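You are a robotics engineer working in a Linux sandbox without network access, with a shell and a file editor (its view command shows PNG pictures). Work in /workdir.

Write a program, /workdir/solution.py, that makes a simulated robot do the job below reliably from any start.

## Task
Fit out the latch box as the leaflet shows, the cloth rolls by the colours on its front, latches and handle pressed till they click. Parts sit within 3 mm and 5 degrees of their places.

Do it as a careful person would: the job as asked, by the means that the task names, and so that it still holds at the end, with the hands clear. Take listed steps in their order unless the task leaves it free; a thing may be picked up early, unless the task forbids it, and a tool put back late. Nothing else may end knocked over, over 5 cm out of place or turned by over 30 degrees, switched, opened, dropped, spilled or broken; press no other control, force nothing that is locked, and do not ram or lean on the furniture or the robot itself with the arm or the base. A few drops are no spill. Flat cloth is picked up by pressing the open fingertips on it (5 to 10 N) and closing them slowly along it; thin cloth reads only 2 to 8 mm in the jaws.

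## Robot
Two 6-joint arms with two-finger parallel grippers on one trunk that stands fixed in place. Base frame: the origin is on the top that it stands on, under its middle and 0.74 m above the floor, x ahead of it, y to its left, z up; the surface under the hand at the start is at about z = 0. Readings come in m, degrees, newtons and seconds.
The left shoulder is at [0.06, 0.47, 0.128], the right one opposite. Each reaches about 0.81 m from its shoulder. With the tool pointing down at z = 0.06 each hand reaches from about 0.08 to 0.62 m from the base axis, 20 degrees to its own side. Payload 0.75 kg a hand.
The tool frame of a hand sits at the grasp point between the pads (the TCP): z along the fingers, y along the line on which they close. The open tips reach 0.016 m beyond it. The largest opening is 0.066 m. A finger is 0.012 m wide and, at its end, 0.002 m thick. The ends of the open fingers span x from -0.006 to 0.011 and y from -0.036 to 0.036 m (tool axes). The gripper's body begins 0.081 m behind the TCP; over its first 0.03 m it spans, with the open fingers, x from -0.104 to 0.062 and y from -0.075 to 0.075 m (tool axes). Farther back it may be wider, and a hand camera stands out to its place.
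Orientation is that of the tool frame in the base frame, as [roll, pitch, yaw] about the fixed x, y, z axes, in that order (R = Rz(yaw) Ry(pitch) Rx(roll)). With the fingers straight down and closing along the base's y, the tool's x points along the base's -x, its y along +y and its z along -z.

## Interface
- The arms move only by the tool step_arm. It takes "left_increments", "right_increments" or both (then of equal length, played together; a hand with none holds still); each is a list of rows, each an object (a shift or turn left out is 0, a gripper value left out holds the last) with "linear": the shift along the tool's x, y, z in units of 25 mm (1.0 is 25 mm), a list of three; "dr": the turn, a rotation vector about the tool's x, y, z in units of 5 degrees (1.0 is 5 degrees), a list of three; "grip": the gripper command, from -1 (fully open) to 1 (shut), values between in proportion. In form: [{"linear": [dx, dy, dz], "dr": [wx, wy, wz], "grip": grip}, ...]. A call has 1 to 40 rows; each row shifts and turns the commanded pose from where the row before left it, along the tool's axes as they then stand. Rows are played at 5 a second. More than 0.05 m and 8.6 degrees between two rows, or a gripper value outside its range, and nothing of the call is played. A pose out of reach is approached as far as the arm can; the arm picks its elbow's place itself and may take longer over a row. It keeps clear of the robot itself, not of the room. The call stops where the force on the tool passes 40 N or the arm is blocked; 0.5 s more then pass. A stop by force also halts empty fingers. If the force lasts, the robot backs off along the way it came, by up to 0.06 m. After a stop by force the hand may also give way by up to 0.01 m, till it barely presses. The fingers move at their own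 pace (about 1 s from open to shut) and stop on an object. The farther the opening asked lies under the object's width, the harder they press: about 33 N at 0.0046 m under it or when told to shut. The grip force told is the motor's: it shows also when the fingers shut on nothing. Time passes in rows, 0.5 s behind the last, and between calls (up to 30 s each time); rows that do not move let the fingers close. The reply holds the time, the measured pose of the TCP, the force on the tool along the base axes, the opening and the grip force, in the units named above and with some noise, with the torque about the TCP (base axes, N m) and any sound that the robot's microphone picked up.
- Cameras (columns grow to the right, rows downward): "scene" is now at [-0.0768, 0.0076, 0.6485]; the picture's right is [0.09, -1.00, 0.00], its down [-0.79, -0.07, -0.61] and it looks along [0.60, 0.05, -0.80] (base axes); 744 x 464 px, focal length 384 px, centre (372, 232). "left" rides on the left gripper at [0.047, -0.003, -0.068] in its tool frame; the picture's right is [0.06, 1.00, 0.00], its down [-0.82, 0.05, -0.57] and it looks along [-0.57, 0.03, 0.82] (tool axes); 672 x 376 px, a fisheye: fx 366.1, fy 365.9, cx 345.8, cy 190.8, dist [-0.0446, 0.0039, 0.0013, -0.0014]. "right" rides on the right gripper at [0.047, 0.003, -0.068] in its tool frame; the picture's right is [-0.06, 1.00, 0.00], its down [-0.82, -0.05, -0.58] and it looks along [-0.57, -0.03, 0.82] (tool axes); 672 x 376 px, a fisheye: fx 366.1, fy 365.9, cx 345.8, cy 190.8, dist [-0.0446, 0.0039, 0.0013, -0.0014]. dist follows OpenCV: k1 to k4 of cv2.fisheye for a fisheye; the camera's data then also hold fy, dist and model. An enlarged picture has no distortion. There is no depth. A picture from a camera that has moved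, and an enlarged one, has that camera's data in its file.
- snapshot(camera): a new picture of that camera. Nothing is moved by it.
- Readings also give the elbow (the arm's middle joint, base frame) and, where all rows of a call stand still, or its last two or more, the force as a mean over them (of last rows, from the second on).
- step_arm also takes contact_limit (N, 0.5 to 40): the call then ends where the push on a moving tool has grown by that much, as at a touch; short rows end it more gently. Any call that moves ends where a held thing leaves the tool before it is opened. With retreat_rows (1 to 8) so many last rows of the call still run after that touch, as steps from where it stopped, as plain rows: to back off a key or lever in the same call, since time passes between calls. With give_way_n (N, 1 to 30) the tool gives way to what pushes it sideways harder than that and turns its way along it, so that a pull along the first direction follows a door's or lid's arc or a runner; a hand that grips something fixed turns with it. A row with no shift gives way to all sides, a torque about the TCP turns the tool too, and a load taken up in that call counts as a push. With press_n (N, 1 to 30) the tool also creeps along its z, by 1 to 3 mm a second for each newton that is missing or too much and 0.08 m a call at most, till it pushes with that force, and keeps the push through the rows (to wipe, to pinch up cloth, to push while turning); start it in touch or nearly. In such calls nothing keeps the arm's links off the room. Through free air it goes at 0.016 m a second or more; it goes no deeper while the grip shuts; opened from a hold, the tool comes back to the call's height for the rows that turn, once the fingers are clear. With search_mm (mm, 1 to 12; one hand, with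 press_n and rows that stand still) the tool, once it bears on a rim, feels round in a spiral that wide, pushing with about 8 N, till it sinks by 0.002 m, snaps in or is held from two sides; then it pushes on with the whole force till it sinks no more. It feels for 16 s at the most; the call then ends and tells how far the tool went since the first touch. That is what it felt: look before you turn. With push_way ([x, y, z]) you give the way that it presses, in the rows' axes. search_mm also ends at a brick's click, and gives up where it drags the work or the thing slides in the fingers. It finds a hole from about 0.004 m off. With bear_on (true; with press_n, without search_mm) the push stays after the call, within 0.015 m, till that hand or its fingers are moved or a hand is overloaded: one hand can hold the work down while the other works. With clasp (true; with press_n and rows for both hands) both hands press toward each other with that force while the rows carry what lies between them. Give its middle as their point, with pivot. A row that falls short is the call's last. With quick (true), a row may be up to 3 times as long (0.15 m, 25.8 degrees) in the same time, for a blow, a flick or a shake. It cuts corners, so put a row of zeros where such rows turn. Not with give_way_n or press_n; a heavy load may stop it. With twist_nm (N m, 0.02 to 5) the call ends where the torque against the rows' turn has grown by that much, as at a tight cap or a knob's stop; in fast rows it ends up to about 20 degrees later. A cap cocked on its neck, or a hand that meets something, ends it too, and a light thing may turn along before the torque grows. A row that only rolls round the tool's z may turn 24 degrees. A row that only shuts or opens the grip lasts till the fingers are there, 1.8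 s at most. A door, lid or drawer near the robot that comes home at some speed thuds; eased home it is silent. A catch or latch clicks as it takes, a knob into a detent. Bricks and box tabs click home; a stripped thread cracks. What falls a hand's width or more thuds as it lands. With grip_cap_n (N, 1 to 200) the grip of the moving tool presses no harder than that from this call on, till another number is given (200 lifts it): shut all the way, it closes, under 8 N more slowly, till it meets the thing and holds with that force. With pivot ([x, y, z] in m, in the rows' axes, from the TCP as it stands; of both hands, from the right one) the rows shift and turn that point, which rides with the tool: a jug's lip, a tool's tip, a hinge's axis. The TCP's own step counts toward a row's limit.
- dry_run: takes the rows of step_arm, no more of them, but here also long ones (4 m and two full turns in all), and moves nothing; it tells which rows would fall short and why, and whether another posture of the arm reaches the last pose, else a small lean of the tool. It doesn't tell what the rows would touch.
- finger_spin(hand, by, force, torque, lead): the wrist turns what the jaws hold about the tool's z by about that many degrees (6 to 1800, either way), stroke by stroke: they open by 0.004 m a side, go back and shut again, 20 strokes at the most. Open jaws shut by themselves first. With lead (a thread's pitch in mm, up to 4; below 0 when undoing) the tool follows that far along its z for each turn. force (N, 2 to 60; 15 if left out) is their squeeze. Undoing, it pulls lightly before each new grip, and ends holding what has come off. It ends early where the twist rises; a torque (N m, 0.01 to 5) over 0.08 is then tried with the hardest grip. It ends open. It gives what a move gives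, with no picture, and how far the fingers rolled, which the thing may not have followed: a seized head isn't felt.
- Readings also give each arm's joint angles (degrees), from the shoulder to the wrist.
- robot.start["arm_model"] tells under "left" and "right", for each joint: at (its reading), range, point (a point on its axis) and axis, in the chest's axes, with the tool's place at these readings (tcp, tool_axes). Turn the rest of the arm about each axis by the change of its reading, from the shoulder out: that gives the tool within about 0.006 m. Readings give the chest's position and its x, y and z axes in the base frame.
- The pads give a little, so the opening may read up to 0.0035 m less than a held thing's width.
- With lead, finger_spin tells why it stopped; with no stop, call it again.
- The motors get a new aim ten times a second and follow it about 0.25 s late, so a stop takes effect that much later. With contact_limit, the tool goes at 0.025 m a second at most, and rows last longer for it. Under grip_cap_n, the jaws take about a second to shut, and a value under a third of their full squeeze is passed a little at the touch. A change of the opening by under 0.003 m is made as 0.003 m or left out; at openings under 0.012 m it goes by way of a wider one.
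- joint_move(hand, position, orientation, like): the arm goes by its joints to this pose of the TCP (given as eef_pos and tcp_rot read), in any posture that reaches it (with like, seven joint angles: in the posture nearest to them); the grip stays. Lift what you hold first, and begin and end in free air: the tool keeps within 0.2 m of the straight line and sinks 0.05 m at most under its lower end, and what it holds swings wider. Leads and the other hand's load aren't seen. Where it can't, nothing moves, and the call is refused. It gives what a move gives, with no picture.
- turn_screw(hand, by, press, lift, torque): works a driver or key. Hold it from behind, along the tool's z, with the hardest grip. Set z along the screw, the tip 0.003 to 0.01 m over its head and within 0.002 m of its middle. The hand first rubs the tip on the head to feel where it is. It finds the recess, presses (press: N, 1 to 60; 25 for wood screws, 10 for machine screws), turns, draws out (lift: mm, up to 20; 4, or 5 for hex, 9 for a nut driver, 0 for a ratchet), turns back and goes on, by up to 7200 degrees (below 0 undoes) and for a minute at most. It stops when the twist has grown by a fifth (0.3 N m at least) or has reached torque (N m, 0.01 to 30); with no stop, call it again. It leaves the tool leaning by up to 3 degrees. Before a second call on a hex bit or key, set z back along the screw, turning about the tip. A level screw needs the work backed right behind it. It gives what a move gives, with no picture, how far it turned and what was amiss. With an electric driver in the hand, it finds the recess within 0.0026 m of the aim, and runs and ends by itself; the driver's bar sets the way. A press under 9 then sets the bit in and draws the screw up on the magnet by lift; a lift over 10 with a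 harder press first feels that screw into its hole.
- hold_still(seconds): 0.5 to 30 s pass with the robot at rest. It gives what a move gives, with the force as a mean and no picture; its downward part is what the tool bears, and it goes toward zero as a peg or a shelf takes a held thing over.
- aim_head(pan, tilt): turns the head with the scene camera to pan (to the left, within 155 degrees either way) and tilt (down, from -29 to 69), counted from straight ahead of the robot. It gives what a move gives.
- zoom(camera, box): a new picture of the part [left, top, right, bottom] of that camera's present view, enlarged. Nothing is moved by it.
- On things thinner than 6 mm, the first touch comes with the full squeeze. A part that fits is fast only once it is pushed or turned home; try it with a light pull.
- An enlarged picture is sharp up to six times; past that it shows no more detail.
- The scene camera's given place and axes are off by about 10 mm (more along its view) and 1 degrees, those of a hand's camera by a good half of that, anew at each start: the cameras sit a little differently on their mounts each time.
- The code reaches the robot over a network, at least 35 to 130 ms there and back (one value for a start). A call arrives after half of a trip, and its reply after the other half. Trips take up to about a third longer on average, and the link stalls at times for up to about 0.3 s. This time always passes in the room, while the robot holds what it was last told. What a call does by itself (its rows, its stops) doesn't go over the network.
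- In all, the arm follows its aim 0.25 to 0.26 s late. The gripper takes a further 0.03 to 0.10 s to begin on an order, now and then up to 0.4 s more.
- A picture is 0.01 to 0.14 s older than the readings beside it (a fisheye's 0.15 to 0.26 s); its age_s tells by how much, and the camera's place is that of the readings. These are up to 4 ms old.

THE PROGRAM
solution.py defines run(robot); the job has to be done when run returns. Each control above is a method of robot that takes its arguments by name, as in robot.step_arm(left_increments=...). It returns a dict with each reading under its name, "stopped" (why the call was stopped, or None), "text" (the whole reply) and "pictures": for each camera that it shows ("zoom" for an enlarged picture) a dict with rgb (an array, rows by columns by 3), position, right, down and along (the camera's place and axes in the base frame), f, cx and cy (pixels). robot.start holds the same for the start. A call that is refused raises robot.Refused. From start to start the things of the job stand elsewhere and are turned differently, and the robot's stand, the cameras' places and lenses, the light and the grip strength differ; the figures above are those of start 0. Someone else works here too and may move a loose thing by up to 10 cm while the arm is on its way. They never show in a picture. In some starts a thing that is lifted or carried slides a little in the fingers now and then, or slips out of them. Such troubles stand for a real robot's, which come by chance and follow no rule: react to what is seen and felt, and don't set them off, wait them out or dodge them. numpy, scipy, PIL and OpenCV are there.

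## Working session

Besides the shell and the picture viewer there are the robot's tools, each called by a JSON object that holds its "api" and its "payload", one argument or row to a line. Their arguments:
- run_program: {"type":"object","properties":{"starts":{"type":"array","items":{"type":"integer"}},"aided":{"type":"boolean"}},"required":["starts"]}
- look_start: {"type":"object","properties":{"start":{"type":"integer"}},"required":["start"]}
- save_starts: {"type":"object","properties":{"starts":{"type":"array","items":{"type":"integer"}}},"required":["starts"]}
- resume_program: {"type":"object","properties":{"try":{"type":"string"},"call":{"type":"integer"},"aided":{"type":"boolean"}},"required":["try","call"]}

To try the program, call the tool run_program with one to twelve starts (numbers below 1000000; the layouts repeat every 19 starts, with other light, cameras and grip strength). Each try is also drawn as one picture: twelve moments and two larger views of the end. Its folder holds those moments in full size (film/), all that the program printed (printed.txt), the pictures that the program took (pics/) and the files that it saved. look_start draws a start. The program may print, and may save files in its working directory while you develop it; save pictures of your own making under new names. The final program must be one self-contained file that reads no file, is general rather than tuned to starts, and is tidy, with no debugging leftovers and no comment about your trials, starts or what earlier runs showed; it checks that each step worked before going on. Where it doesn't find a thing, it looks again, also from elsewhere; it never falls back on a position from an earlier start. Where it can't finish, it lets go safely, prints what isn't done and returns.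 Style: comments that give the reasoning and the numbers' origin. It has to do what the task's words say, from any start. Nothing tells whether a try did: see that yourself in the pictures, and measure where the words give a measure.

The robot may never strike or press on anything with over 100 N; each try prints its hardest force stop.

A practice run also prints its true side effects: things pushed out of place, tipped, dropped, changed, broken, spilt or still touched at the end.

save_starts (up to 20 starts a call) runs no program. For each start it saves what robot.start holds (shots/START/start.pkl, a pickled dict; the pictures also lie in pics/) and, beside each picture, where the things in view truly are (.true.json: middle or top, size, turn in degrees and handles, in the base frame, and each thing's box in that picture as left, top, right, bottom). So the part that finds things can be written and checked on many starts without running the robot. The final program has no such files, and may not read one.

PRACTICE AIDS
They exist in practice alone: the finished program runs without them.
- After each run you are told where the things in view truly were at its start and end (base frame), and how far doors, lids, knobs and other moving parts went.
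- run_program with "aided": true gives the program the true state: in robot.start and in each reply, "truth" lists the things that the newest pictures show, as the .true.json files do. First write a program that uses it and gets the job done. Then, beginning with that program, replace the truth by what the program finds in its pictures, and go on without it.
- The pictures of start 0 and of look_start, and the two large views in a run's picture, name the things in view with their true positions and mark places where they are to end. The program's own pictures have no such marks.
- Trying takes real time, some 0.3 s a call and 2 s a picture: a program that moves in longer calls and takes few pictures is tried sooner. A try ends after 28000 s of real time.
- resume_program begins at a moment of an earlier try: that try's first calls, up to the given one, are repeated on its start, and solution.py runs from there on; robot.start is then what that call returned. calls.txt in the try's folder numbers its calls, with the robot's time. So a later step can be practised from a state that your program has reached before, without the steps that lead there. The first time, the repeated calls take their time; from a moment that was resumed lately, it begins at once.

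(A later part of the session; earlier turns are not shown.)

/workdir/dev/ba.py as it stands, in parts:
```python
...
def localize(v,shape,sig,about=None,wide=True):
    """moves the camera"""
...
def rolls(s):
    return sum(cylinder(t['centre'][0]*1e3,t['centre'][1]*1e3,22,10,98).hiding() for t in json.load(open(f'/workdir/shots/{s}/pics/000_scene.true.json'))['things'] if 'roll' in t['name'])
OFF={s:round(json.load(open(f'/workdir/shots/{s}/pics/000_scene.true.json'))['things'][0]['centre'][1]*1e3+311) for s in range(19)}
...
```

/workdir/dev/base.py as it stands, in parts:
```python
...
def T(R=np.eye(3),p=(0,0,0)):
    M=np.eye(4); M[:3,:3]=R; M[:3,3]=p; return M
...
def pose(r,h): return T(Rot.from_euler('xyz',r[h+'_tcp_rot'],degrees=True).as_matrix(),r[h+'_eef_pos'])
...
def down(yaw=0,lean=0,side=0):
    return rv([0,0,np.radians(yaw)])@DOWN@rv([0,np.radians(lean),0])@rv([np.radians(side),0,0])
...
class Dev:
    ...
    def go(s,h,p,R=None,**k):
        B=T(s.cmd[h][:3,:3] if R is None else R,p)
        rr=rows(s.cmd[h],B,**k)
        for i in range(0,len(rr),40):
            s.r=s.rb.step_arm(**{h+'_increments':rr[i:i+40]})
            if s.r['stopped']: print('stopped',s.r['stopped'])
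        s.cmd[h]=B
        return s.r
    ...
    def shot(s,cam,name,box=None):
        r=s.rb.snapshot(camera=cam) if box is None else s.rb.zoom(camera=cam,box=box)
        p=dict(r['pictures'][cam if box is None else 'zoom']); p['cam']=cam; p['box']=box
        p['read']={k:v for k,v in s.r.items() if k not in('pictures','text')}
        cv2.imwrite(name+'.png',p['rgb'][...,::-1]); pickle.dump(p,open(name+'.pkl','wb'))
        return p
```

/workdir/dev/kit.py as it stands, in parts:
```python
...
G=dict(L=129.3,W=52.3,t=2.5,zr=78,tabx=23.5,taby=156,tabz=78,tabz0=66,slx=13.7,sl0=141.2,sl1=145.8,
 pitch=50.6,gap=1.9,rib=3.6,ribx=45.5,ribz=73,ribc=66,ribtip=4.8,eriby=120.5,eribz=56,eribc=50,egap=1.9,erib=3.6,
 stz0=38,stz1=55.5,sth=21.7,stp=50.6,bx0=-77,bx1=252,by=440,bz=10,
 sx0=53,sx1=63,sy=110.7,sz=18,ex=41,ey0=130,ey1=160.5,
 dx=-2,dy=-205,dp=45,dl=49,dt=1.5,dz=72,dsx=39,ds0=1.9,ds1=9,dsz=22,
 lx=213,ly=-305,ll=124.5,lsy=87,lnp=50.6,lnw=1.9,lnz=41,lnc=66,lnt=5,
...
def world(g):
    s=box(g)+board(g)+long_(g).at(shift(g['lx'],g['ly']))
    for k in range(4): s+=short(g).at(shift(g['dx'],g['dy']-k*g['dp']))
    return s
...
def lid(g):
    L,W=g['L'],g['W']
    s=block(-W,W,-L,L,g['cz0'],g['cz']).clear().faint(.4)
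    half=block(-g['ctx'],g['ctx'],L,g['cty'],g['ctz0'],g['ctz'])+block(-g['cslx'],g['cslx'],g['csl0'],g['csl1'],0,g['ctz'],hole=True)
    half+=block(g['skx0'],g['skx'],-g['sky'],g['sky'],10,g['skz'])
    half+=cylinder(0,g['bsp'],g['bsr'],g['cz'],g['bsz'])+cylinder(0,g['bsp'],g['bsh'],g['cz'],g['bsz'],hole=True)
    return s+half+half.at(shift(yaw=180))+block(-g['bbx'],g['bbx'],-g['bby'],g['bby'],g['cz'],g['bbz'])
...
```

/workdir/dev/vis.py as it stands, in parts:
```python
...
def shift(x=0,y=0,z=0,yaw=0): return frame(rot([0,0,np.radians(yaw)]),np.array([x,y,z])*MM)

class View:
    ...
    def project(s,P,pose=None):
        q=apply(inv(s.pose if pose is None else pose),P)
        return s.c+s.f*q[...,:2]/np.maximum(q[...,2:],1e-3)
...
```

View /workdir/start0/pics/000_scene.png

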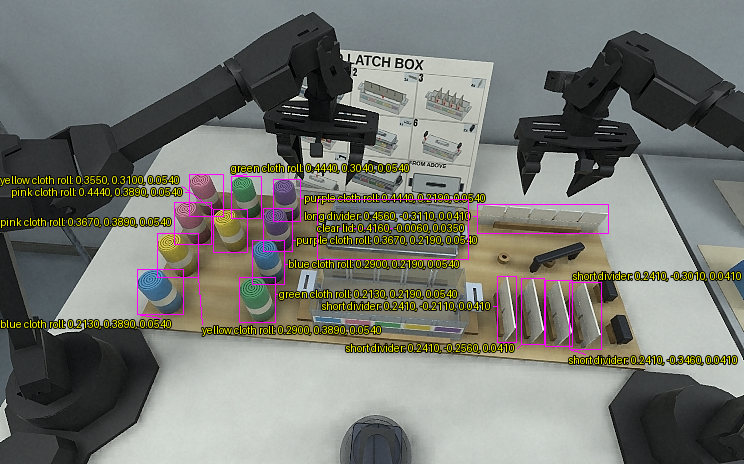

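```bash
cd /workdir; cat dev/ba.py dev/ba2.py dev/loc2.py tools/mos.py; python -c "
import pickle;G=pickle.load(open('dev/ba.pkl','rb'));print(type(G)); G=G[0] if isinstance(G,tuple) else G; print({k:round(float(v),1) for k,v in G.items()})"; ls runs/006_start0 runs/005_start0 runs/003_start0 | head -150 | tr '\n' ' '; ls pics shots shots/0
```

```text
import sys; sys.path[:0]=['/workdir/dev','/workdir/tools']
from kit import *; import pickle,time,json,glob; from mos import mos
np.set_printoptions(precision=2,suppress=True,linewidth=200)
def finger_mask(v):
    d=(cv2.GaussianBlur(v.rgb,(0,0),1.5).max(2)<62).astype(np.uint8)
    n,lab=cv2.connectedComponents(d); ids=set(lab[-1])|set(lab[:,0])|set(lab[:,-1]); ids.discard(0)
    return cv2.dilate(np.isin(lab,list(ids)).astype(np.uint8),np.ones((9,9),np.uint8))>0
def localize(v,shape,sig,about=None,wide=True):
    """moves the camera"""
    about=v.pose[:3,3]+v.pose[:3,2]*0.08 if about is None else about
    if wide:
        for k in(1,0.4):
            i,t,P,D=samples(v,shape)
            if len(P)<20: return 0,0
            x,sc=search(v,P,D,-jac(v,P,about),sig*k,shape.weight[i]); v.pose=moved(v.pose,x,about)
    for reach in(6,4,3,2,2):
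        i,t,P,D=samples(v,shape); 
        if len(P)<20: return 0,0
        uv,n=normals(v,P,D); off,w=peaks(v,uv,n,reach); A=-np.einsum('ni,nij->nj',n,jac(v,P,about)); x=np.zeros(6)
        for _ in range(4):
            ww=w*shape.weight[i]/(1+((off-A@x)/(reach/4))**2)
            x=np.linalg.solve(A.T@(A*ww[:,None])+np.diag(1/sig**2),A.T@(ww*off))
        v.pose=moved(v.pose,x,about)
    return len(P),float(((np.abs(off-A@x)<0.8)&(w>0.3)).mean())
def rolls(s):
    return sum(cylinder(t['centre'][0]*1e3,t['centre'][1]*1e3,22,10,98).hiding() for t in json.load(open(f'/workdir/shots/{s}/pics/000_scene.true.json'))['things'] if 'roll' in t['name'])
OFF={s:round(json.load(open(f'/workdir/shots/{s}/pics/000_scene.true.json'))['things'][0]['centre'][1]*1e3+311) for s in range(19)}
if __name__=='__main__':
    out=[]
    for s in(0,5,10,12):
        K=shift(-243,6-OFF[s]); sh=world(G)+lid(G).at(shift(173,0))+rolls(s).at(K)+latch(G).at(shift(G['kx0'],G['ky']))
        for f in sorted(glob.glob(f'runs/005_start{s}/[sh]*.pkl')):
            p=pickle.load(open(f,'rb'))
            if f.endswith('s0.pkl'): continue
            v=View(p); v.pose=K@v.given; t0=time.time()
            if p['cam']!='scene': v.mask=finger_mask(v); sig=np.r_[[.008]*3,[.04]*3]; ab=None
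            else: sig=np.r_[[.008]*3,[.015]*3]; ab=v.pose[:3,3].copy()
            n,q=localize(v,sh,sig,ab); E=inv(K@v.given)@v.pose
            print(f[8:],n,'%.2f'%q,(v.pose[:3,3]-(K@v.given)[:3,3])*1e3,np.degrees(rotvec(v.pose@inv(K@v.given))),'%.1f'%(time.time()-t0))
            out.append((f,s,v.pose,n,q))
    pickle.dump(out,open('dev/loc.pkl','wb'))
from ba import *
import scipy.sparse as sp
loc=[l for l in pickle.load(open('dev/loc.pkl','rb')) if l[4]>0.36 and l[3]>250]
V=[]
for f,s,pose,n,q in loc:
    p=pickle.load(open(f,'rb')); v=View(p); v.pose=pose; v.s=s; v.fn=f; v.scene=p['cam']=='scene'; v.read=p['read']
    if not v.scene: v.mask=finger_mask(v)
    V.append(v)
starts=sorted({v.s for v in V}); g=dict(G)
for s in starts:
    sc=[v for v in V if v.s==s and v.scene]; P=[v for v in sc if 's_all' in v.fn][0].pose
    for v in sc: v.pose=P.copy()
def find(v,shape,cands,sig):
    best=None
    for c in cands:
        sh=shape.at(shift(*c[:2],0,c[2])); i,t,P,D=samples(v,sh,gap=5); ab=np.array([c[0],c[1],0])*1e-3
        x,sc=search(v,P,D,jac(v,P,ab)[:,:,[0,1,5]],sig,count=400)
        if best is None or sc>best[0]: best=sc,(c[0]+x[0]*1e3,c[1]+x[1]*1e3,c[2]+np.degrees(x[2]))
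    return best
for s in starts:
    v=[v for v in V if v.s==s and 's_long' in v.fn][0]
    b=find(v,handle(g),[(x,y,a) for x in(100,130) for y in(-270,-310) for a in range(0,180,15)],np.array([.015,.015,.1]))
    b=find(v,handle(g),[b[1]],np.array([.003,.003,.03])); print(s,b)
    g.update({f'H{s}x':b[1][0],f'H{s}y':b[1][1],f'H{s}a':b[1][2]})
g.update(cx=173,cy=0,bay=0,ly2=0,dx2=0,kx0b=g['kx0'],kx1b=g['kx1'])
R={s:rolls(s).at(shift(-243,6-OFF[s])) for s in starts}
def scene(g):
    s=world(g)+lid(g).at(shift(g['cx'],g['cy']))+latch(g).at(shift(g['kx0b'],g['ky']))
    h=handle(g)
    return {k:s+h.at(shift(g[f'H{k}x'],g[f'H{k}y'],0,g[f'H{k}a']))+(latch(g).at(shift(g['kx1b'],g['ky'])) if k!=12 else Shape())+R[k] for k in starts}
keys=list(g); g0=dict(g); tight=dict(dl=.2,ll=.3,dp=.05,dz=.2,dt=.2)
cams=[]; 
for v in V:
    key=(v.s,'scene') if v.scene else v.fn
    if key not in cams: cams.append(key)
    v.ci=cams.index(key)
for it,reach in enumerate((7,6,5,4,3,3,2,2)):
    S=scene(g); dE={k:[] for k in starts}
    for key in keys:
        S2=scene({**g,key:g[key]+0.01})
        for k in starts: dE[k].append(sp.csr_matrix(((S2[k].edges-S[k].edges)[:,:2]/0.01).reshape(1,-1)))
    dE={k:sp.vstack(dE[k]).toarray().astype(np.float32).reshape(len(keys),-1,2,3) for k in starts}
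    N=len(keys)+6*len(cams); H=np.zeros((N,N)); b=np.zeros(N); inl=[]
    for v in V:
        sh=S[v.s]; i,t,P,D=samples(v,sh,gap=5); uv,n=normals(v,P,D); off,w=peaks(v,uv,n,reach)
        J=np.einsum('ni,nij->nj',n,jac(v,P,v.pose[:3,3]))
        dP=dE[v.s][:,i,0]*(1-t[:,None])+dE[v.s][:,i,1]*t[:,None]
        A=np.c_[np.einsum('knj,nj->nk',dP,J[:,:3]),-J]; ww=w*sh.weight[i]/(1+(off/(reach/2.5))**2)*0.2
        ix=np.r_[np.arange(len(keys)),len(keys)+6*v.ci+np.arange(6)]
        H[np.ix_(ix,ix)]+=A.T@(A*ww[:,None]); b[ix]+=A.T@(ww*off); inl.append(((np.abs(off)<.8)&(w>.3)).mean())
    pr=np.r_[[1/tight.get(k,3)**2 for k in keys],np.tile([1e4]*3+[400]*3,len(cams))]
    b[:len(keys)]+=pr[:len(keys)]*np.array([g0[k]-g[k] for k in keys])
    C=np.linalg.inv(H+np.diag(pr)); x=C@b*1.3
    for k,d in zip(keys,x): g[k]+=d
    for v in V: v.pose=moved(v.pose,x[len(keys)+6*v.ci:][:6],v.pose[:3,3].copy())
    print(it,np.mean(inl),flush=True)
print(', '.join(f'{k}={g[k]:.1f}'+('' if C[j,j]<.09 else '?') for j,k in enumerate(keys)))
pickle.dump((g,[(v.fn,v.s,v.pose,q) for v,q in zip(V,inl)]),open('dev/ba.pkl','wb'))
S=scene(g)
for v in V: cv2.imwrite('/tmp/ov_%d_%s.png'%(v.s,v.fn.split('/')[-1][:-4]),draw(v,S[v.s],k=2))
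import os; os.environ['OPENBLAS_NUM_THREADS']='1'
from ba import *
cv2.setNumThreads(1)
g=pickle.load(open('dev/ba.pkl','rb'))[0]; g.update(eribz=72,eribc=65)
def work(s):
    out=[]
    K=shift(-241,6-OFF[s]); sh=world(g)+rolls(s).at(K)+latch(g).at(shift(g['kx1'],g['ky']))
    sh+=lid(g).at(shift(174.5,0)) if s!=14 else lid(g).at(shift(125,33,0,179)).hiding()
    for f in sorted(glob.glob(f'runs/006_start{s}/h*.pkl')):
        p=pickle.load(open(f,'rb')); v=View(p); v.pose=K@v.given
        v.mask=finger_mask(v); sig=np.r_[[.008]*3,[.04]*3]
        n,q=localize(v,sh,sig); n,q=localize(v,sh,sig,wide=False)
        out.append((f,p['cam'],p['read'],v.given,inv(K)@v.pose,n,q))
    return out
from multiprocessing import Pool
with Pool(2) as P: R=dict(zip((0,4,10,14),P.map(work,(0,4,10,14))))
pickle.dump(R,open('dev/loc2.pkl','wb'))
for s in R: print(s,np.array([r[-1] for r in R[s]]))
import sys,cv2,numpy as np
def mos(out,files,cols=2,scale=1.0):
    ims=[cv2.imread(f) if isinstance(f,str) else f for f in files]
    h=max(i.shape[0] for i in ims); w=max(i.shape[1] for i in ims)
    P=[]
    for i in ims:
        c=np.zeros((h,w,3),np.uint8); c[:i.shape[0],:i.shape[1]]=i; P.append(c)
    while len(P)%cols: P.append(np.zeros((h,w,3),np.uint8))
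    m=np.vstack([np.hstack(P[i:i+cols]) for i in range(0,len(P),cols)])
    if scale!=1: m=cv2.resize(m,None,fx=scale,fy=scale,interpolation=cv2.INTER_AREA if scale<1 else cv2.INTER_CUBIC)
    cv2.imwrite(out,m)
if __name__=='__main__':
    mos(sys.argv[1],sys.argv[4:],int(sys.argv[2]),float(sys.argv[3]))
<class 'tuple'>
{'L': 129.0, 'W': 52.4, 't': 2.8, 'zr': 81.9, 'tabx': 23.5, 'taby': 155.6, 'tabz': 81.4, 'tabz0': 68.2, 'slx': 13.7, 'sl0': 140.4, 'sl1': 145.8, 'pitch': 51.0, 'gap': 2.1, 'rib': 3.3, 'ribx': 47.0, 'ribz': 72.1, 'ribc': 65.0, 'ribtip': 4.8, 'eriby': 120.1, 'eribz': 59.9, 'eribc': 57.5, 'egap': 2.1, 'erib': 3.1, 'stz0': 43.0, 'stz1': 59.7, 'sth': 21.4, 'stp': 50.1, 'bx0': -75.0, 'bx1': 254.9, 'by': 439.8, 'bz': 10.0, 'sx0': 53.8, 'sx1': 63.0, 'sy': 110.0, 'sz': 19.8, 'ex': 39.8, 'ey0': 130.0, 'ey1': 159.9, 'dx': -0.1, 'dy': -205.1, 'dp': 45.0, 'dl': 48.8, 'dt': 1.5, 'dz': 72.0, 'dsx': 39.9, 'ds0': 1.6, 'ds1': 8.8, 'dsz': 25.6, 'lx': 214.9, 'ly': -305.1, 'll': 124.4, 'lsy': 89.8, 'lnp': 51.0, 'lnw': 2.1, 'lnz': 41.8, 'lnc': 67.1, 'lnt': 4.6, 'kx0': -20.2, 'kx1': 59.9, 'ky': -400.1, 'ksx': 15.9, 'ks0': 2.7, 'ks1': 8.7, 'ksz': 27.4, 'rx': 124.9, 'ry': -270.1, 'rp': 45.0, 'rr': 10.9, 'rh': 4.5, 'rz': 22.0, 'cz': 45.9, 'cz0': 17.1, 'skx': 54.7, 'skx0': 54.6, 'skz': 20.3, 'sky': 129.2, 'sky0': 130.0, 'sky1': 133.0, 'ctz0': 19.3, 'ctz': 22.7, 'cty': 155.6, 'ctx': 23.4, 'cslx': 13.5, 'csl0': 140.4, 'csl1': 145.6, 'bbx': 11.9, 'bby': 34.6, 'bbz': 58.8, 'bsp': 45.0, 'bsr': 10.9, 'bsh': 4.3, 'bsz': 59.8, 'hl': 53.6, 'hw': 7.7, 'hz0': 46.1, 'hz1': 58.5, 'hr': 7.8, 'hpr': 3.2, 'hpz': 21.0, 'kl': 21.9, 'kw': 8.0, 'kz0': 27.6, 'kz1': 51.4, 'kbl': 12.7, 'kbw': 1.0, 'H0x': 120.9, 'H0y': -320.1, 'H0a': 24.1, 'H5x': 115.9, 'H5y': -325.1, 'H5a': -1.4, 'H10x': 98.1, 'H10y': -243.2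, 'H10a': 47.1, 'H12x': 113.9, 'H12y': -272.1, 'H12a': 109.6, 'cx': 174.2, 'cy': 0.0, 'bay': 0.0, 'ly2': 0.0, 'dx2': 0.0, 'kx0b': -20.2, 'kx1b': 59.8}
runs/003_start0: calls.txt film film.png pics printed.txt solution.py z_box.pkl z_box.png z_boxL.pkl z_boxL.png z_boxR.pkl z_boxR.png z_div.pkl z_div.png z_latch.pkl z_latch.png z_leaf.pkl z_leaf.png z_leaf1.pkl z_leaf1.png z_leaf2.pkl z_leaf2.png z_leaf3.pkl z_leaf3.png z_leaf4.pkl z_leaf4.png z_lid.pkl z_lid.png z_long.pkl z_long.png z_roll.pkl z_roll.png z_scene.pkl z_scene.png  runs/005_start0: calls.txt film film.png h00.pkl h00.png h01.pkl h01.png h02.pkl h02.png h03.pkl h03.png h04.pkl h04.png h05.pkl h05.png h06.pkl h06.png h07.pkl h07.png h08.pkl h08.png h09.pkl h09.png h10.pkl h10.png h11.pkl h11.png h12.pkl h12.png h13.pkl h13.png h14.pkl h14.png h15.pkl h15.png h16.pkl h16.png h17.pkl h17.png h18.pkl h18.png h19.pkl h19.png h20.pkl h20.png h21.pkl h21.png pics printed.txt s0.pkl s0.png s_all.pkl s_all.png s_box.pkl s_box.png s_boxL.pkl s_boxL.png s_boxR.pkl s_boxR.png s_div.pkl s_div.png s_lid.pkl s_lid.png s_long.pkl s_long.png s_roll.pkl s_roll.png solution.py  runs/006_start0: calls.txt film film.png gleft-0.3.pkl gleft-0.3.png gleft-1.pkl gleft-1.png gleft0.4.pkl gleft0.4.png gleft1.pkl gleft1.png gright-0.3.pkl gright-0.3.png gright-1.pkl gright-1.png gright0.4.pkl gright0.4.png gright1.pkl gright1.png h00.pkl h00.png h01.pkl h01.png h02.pkl h02.png h03.pkl h03.png h04.pkl h04.png h05.pkl h05.png h06.pkl h06.png h07.pkl h07.png h08.pkl h08.png h09.pkl h09.png h10.pkl h10.png h11.pkl h11.png pics:

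shots:
0
1
10
11
12
13
14
15
16
17
18
2
3
4
5
6
7
8
9

shots/0:
pics
start.pkl
```

```bash
cd /workdir; python tools/mos.py /tmp/a.png 2 1 runs/003_start0/z_leaf.png runs/003_start0/z_box.png runs/003_start0/z_latch.png runs/003_start0/z_lid.png; python tools/mos.py /tmp/b.png 3 0.8 runs/006_start0/gright-1.png runs/006_start0/gright0.4.png runs/006_start0/gright1.png runs/006_start0/h00.png runs/006_start0/h01.png runs/006_start0/h03.png
```

```text
(no output)
```

View /tmp/a.png

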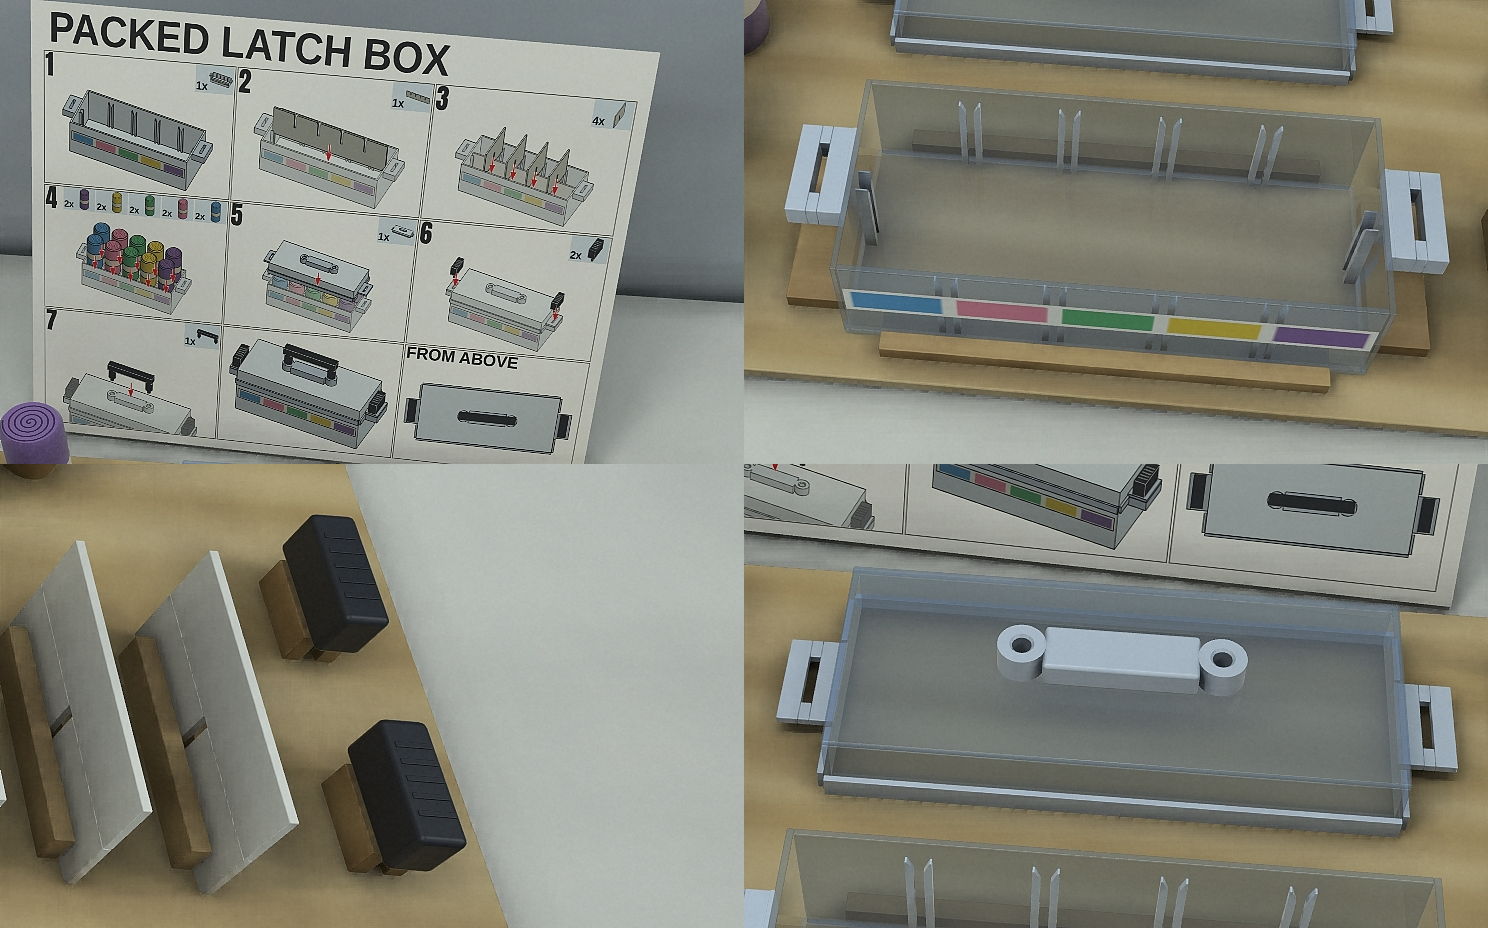

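View /tmp/b.png

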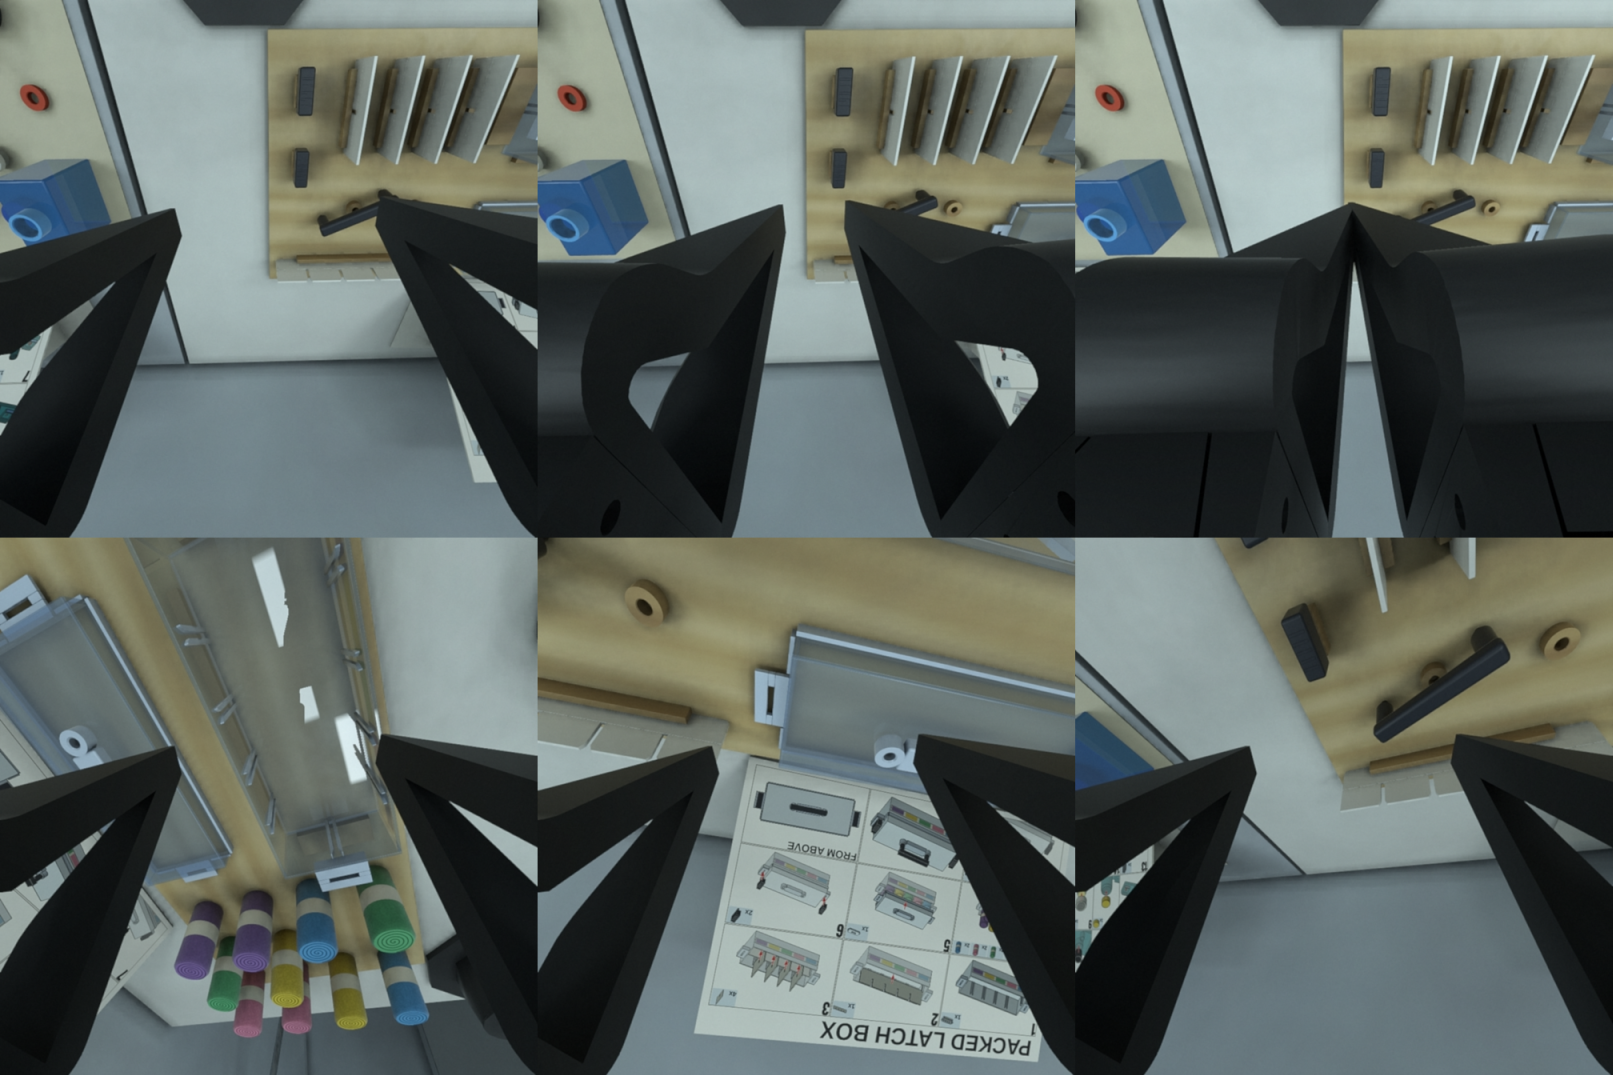

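```bash
cd /workdir; cat > solution.py <<'EOF'
import sys,os
os.environ['OPENBLAS_NUM_THREADS']='1'
sys.path.insert(0,'/workdir/dev')
from base import *
def run(robot):
    D=Dev(robot)
    D.go('left',[0.25,0.45,0.33],down()); D.go('right',[0.25,-0.5,0.33],down())
    D.shot('scene','s_all',[100,100,644,440]); D.shot('scene','s_full')
    s=robot.start['pictures']['scene']; c=np.array(s['position']); Rc=np.c_[s['right'],s['down'],s['along']]
    P=np.array([0.30,0.0,0.27]); M=P-[0,0.06,0]
    ray=M-c; ray/=np.linalg.norm(ray)
    z=np.array([0,1.,0]); z-=ray*(ray@z); z/=np.linalg.norm(z)
    def box(X,w):
        q=Rc.T@(X-c); u=s['cx']+s['f']*q[0]/q[2]; v=s['cy']+s['f']*q[1]/q[2]; w=w*s['f']/q[2]
        return [int(u-w),int(v-w*.62),int(u+w),int(v+w*.62)]
    for name,x in(('a',ray),('b',np.cross(z,ray)),('c',-ray)):
        R=np.c_[x,np.cross(z,x),z]
        try: D.r=robot.joint_move(hand='right',position=list(P),orientation=list(Rot.from_matrix(R).as_euler('xyz',degrees=True)))
        except robot.Refused as e: print(name,e); continue
        print(D.r['text'][:300])
        D.r=robot.hold_still(seconds=1)
        D.shot('scene',name+'_far',box(M-[0,0.04,0],0.2)); D.shot('scene',name+'_near',box(P-[0,0.03,0],0.1))
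EOF
```

```text
(no output)
```

{"api": "run_program", "payload": {
  "starts": [0]
}}

```text
start 0: the program ran to its end; ended at 19 s after 16 calls; force stops 0; side effects: none; picture: runs/007_start0/film.png
truly, at the start (base frame, m): long divider middle [0.456, -0.311, 0.041], turned -90.0 degrees; short divider middle [0.241, -0.211, 0.041], turned -90.0 degrees; short divider middle [0.241, -0.256, 0.041], turned -90.0 degrees; short divider middle [0.241, -0.301, 0.041], turned -90.0 degrees; short divider middle [0.241, -0.346, 0.041], turned -90.0 degrees; blue cloth roll middle [0.29, 0.219, 0.054], turned -90.0 degrees; blue cloth roll middle [0.213, 0.389, 0.054], turned -90.0 degrees; pink cloth roll middle [0.444, 0.389, 0.054], turned -90.0 degrees; pink cloth roll middle [0.367, 0.389, 0.054], turned -90.0 degrees; green cloth roll middle [0.213, 0.219, 0.054], turned -90.0 degrees; green cloth roll middle [0.444, 0.304, 0.054], turned -90.0 degrees; yellow cloth roll middle [0.355, 0.31, 0.054], turned 11.0 degrees; yellow cloth roll middle [0.29, 0.389, 0.054], turned -90.0 degrees; purple cloth roll middle [0.444, 0.219, 0.054], turned -90.0 degrees; purple cloth roll middle [0.367, 0.219, 0.054], turned -90.0 degrees; clear lid middle [0.416, -0.006, 0.035], turned -90.0 degrees
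truly, at the end (base frame, m): long divider middle [0.456, -0.311, 0.041], turned -90.0 degrees; short divider middle [0.241, -0.211, 0.041], turned -90.0 degrees; short divider middle [0.241, -0.256, 0.041], turned -90.0 degrees; short divider middle [0.241, -0.301, 0.041], turned -90.0 degrees; short divider middle [0.241, -0.346, 0.041], turned -90.0 degrees; blue cloth roll middle [0.29, 0.219, 0.054], turned -90.0 degrees; blue cloth roll middle [0.213, 0.389, 0.054], turned -90.0 degrees; pink cloth roll middle [0.444, 0.389, 0.054], turned -90.0 degrees; pink cloth roll middle [0.367, 0.389, 0.054], turned -90.0 degrees; green cloth roll middle [0.213, 0.219, 0.054], turned -90.0 degrees; green cloth roll middle [0.444, 0.304, 0.054], turned -90.0 degrees; yellow cloth roll middle [0.355, 0.31, 0.054], turned 11.0 degrees; yellow cloth roll middle [0.29, 0.389, 0.054], turned -90.0 degrees; purple cloth roll middle [0.444, 0.219, 0.054], turned -90.0 degrees; purple cloth roll middle [0.367, 0.219, 0.054], turned -90.0 degrees; clear lid middle [0.416, -0.006, 0.035], turned -90.0 degrees
clock: 9.3
left_eef_pos: [0.252, 0.4523, 0.3277]
left_tcp_rot: [-179.2, -0.3, -179.7]
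left_force: [7.0, -1.5, 3.5]
left_moment: [0.03, -0.25, 0.08]
left_opening: 0.066
left_grip_force: 0.1
left_joint angles: [4.4, -27.7, 0.0, 97.0, 0.9, 111.0, 4.9]
left_elbow: [-0.0269, 0.4769, 0.421]
right_eef_pos:
clock: 13.2
left_eef_pos: [0.2516, 0.4524, 0.3277]
left_tcp_rot: [-179.2, -0.3, -179.7]
left_force: [6.1, -0.7, 2.1]
left_moment: [0.08, -0.17, 0.04]
left_opening: 0.066
left_grip_force: 0.1
left_joint angles: [4.4, -27.8, 0.0, 97.0, 0.9, 111.1, 4.9]
left_elbow: [-0.0269, 0.4769, 0.421]
right_eef_po
clock: 17.1
left_eef_pos: [0.2513, 0.4524, 0.3277]
left_tcp_rot: [-179.2, -0.3, -179.7]
left_force: [6.5, -1.0, 3.3]
left_moment: [0.07, -0.09, 0.06]
left_opening: 0.066
left_grip_force: 0.1
left_joint angles: [4.4, -27.9, 0.0, 97.1, 0.9, 111.1, 4.9]
left_elbow: [-0.0269, 0.4769, 0.421]
right_eef_po
```

```bash
cd /workdir/runs/007_start0; python ../../tools/mos.py /tmp/a.png 2 1 a_far.png a_near.png b_far.png b_near.png c_far.png s_full.png
```

```text
(no output)
```

View /tmp/a.png

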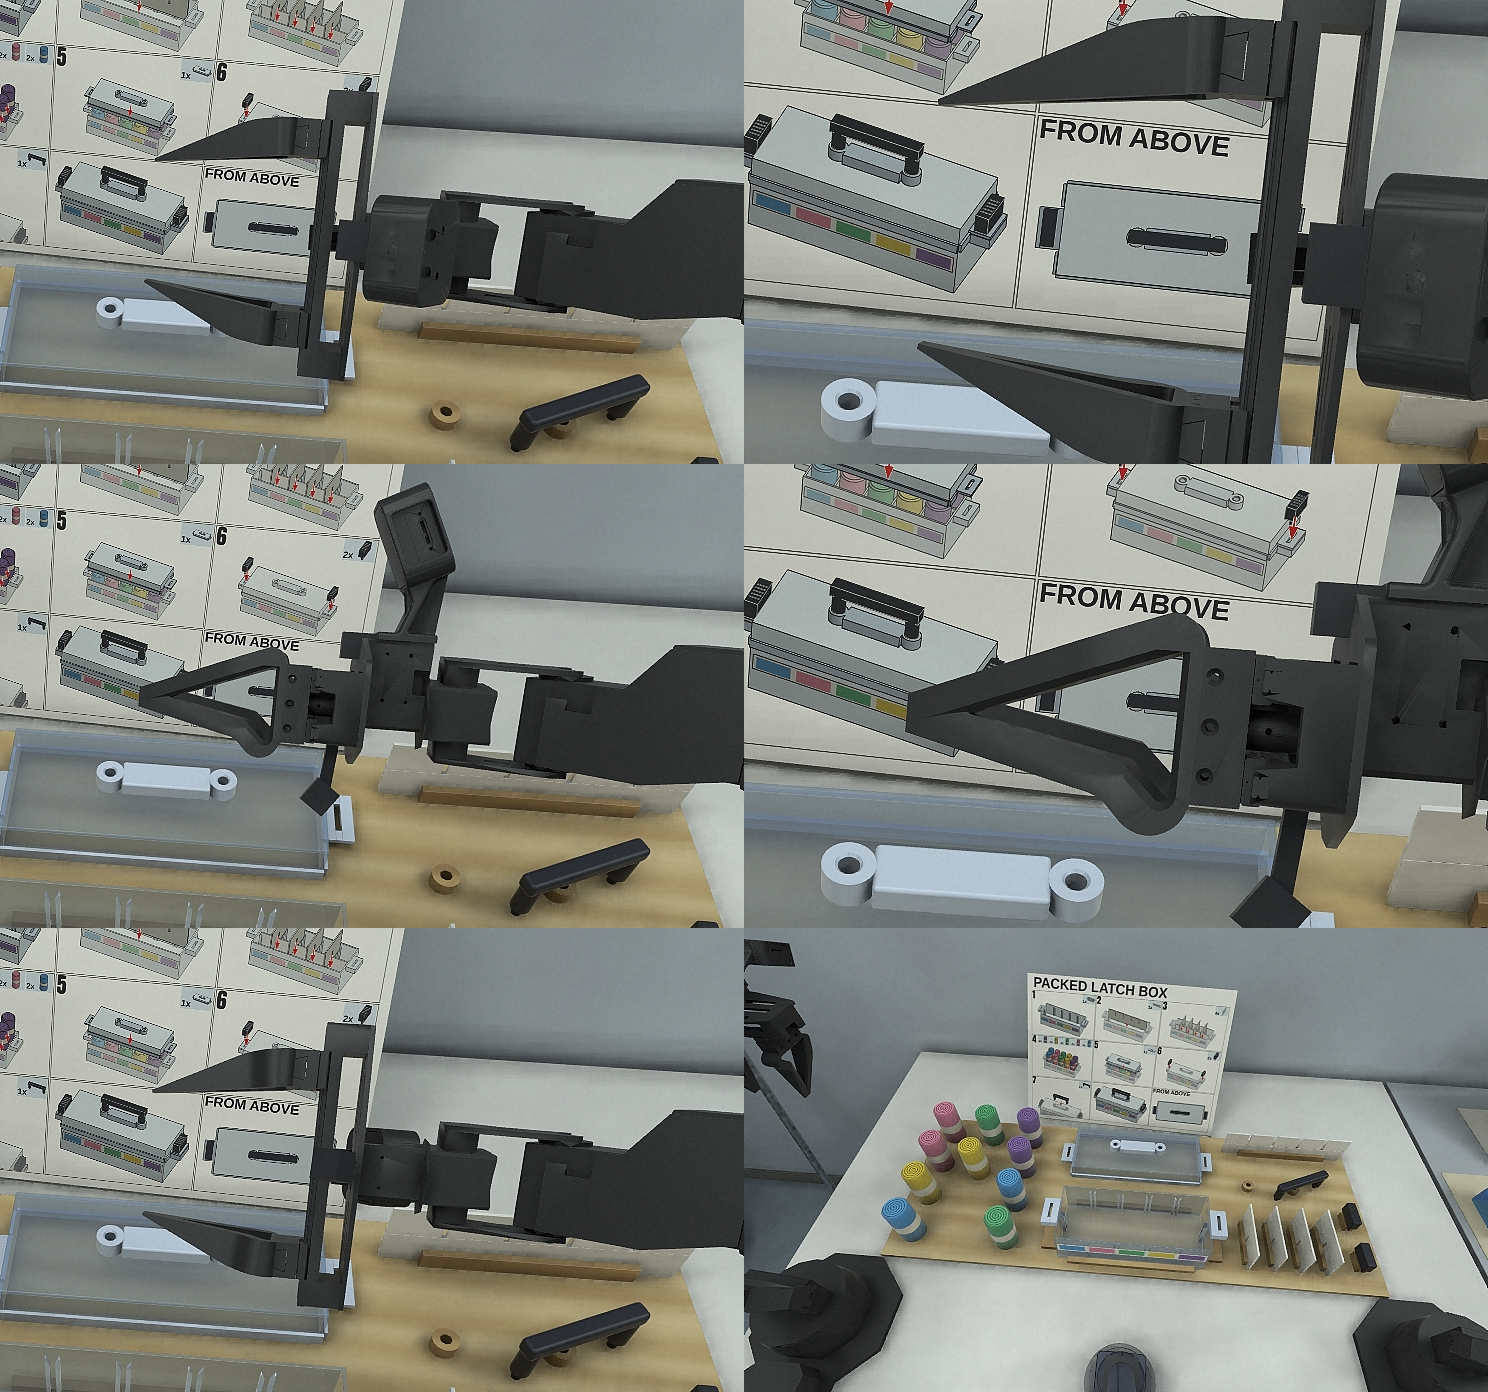

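```bash
cd /workdir; cat > /tmp/l.py <<'EOF'
import sys; sys.path[:0]=['/workdir/dev','/workdir/tools']
from ba import *
g=pickle.load(open('dev/ba.pkl','rb'))[0]; g.update(eribz=72,eribc=65)
ims=[]
for s in range(19):
    st=pickle.load(open(f'shots/{s}/start.pkl','rb')); v=View(st['pictures']['scene'])
    K=shift(-241,6-OFF[s]); v.pose=K@v.given
    sh=world(g)+rolls(s).at(K)+lid(g).at(shift(174.5,0))
    n,q=localize(v,sh,np.r_[[.01]*3,[.02]*3],v.pose[:3,3].copy())
    # rectify on the plane x = 275 mm
    Y,Z=np.meshgrid(np.arange(300,-300,-2.),np.arange(380,-40,-2.))
    P=np.stack([275+Z*0.17,Y,Z],-1)*1e-3; uv=v.project(P).astype(np.float32)
    im=cv2.remap(v.rgb[...,::-1].copy(),uv[...,0],uv[...,1],cv2.INTER_LINEAR); im[190,::3]=(0,0,255); im[::3,150]=(0,0,255)
    cv2.putText(im,f'{s} {q:.2f}',(5,15),0,.5,(0,255,255)); ims.append(im)
mos('/tmp/a.png',ims,5,1)
EOF
python /tmp/l.py
```

```text
(no output)
```

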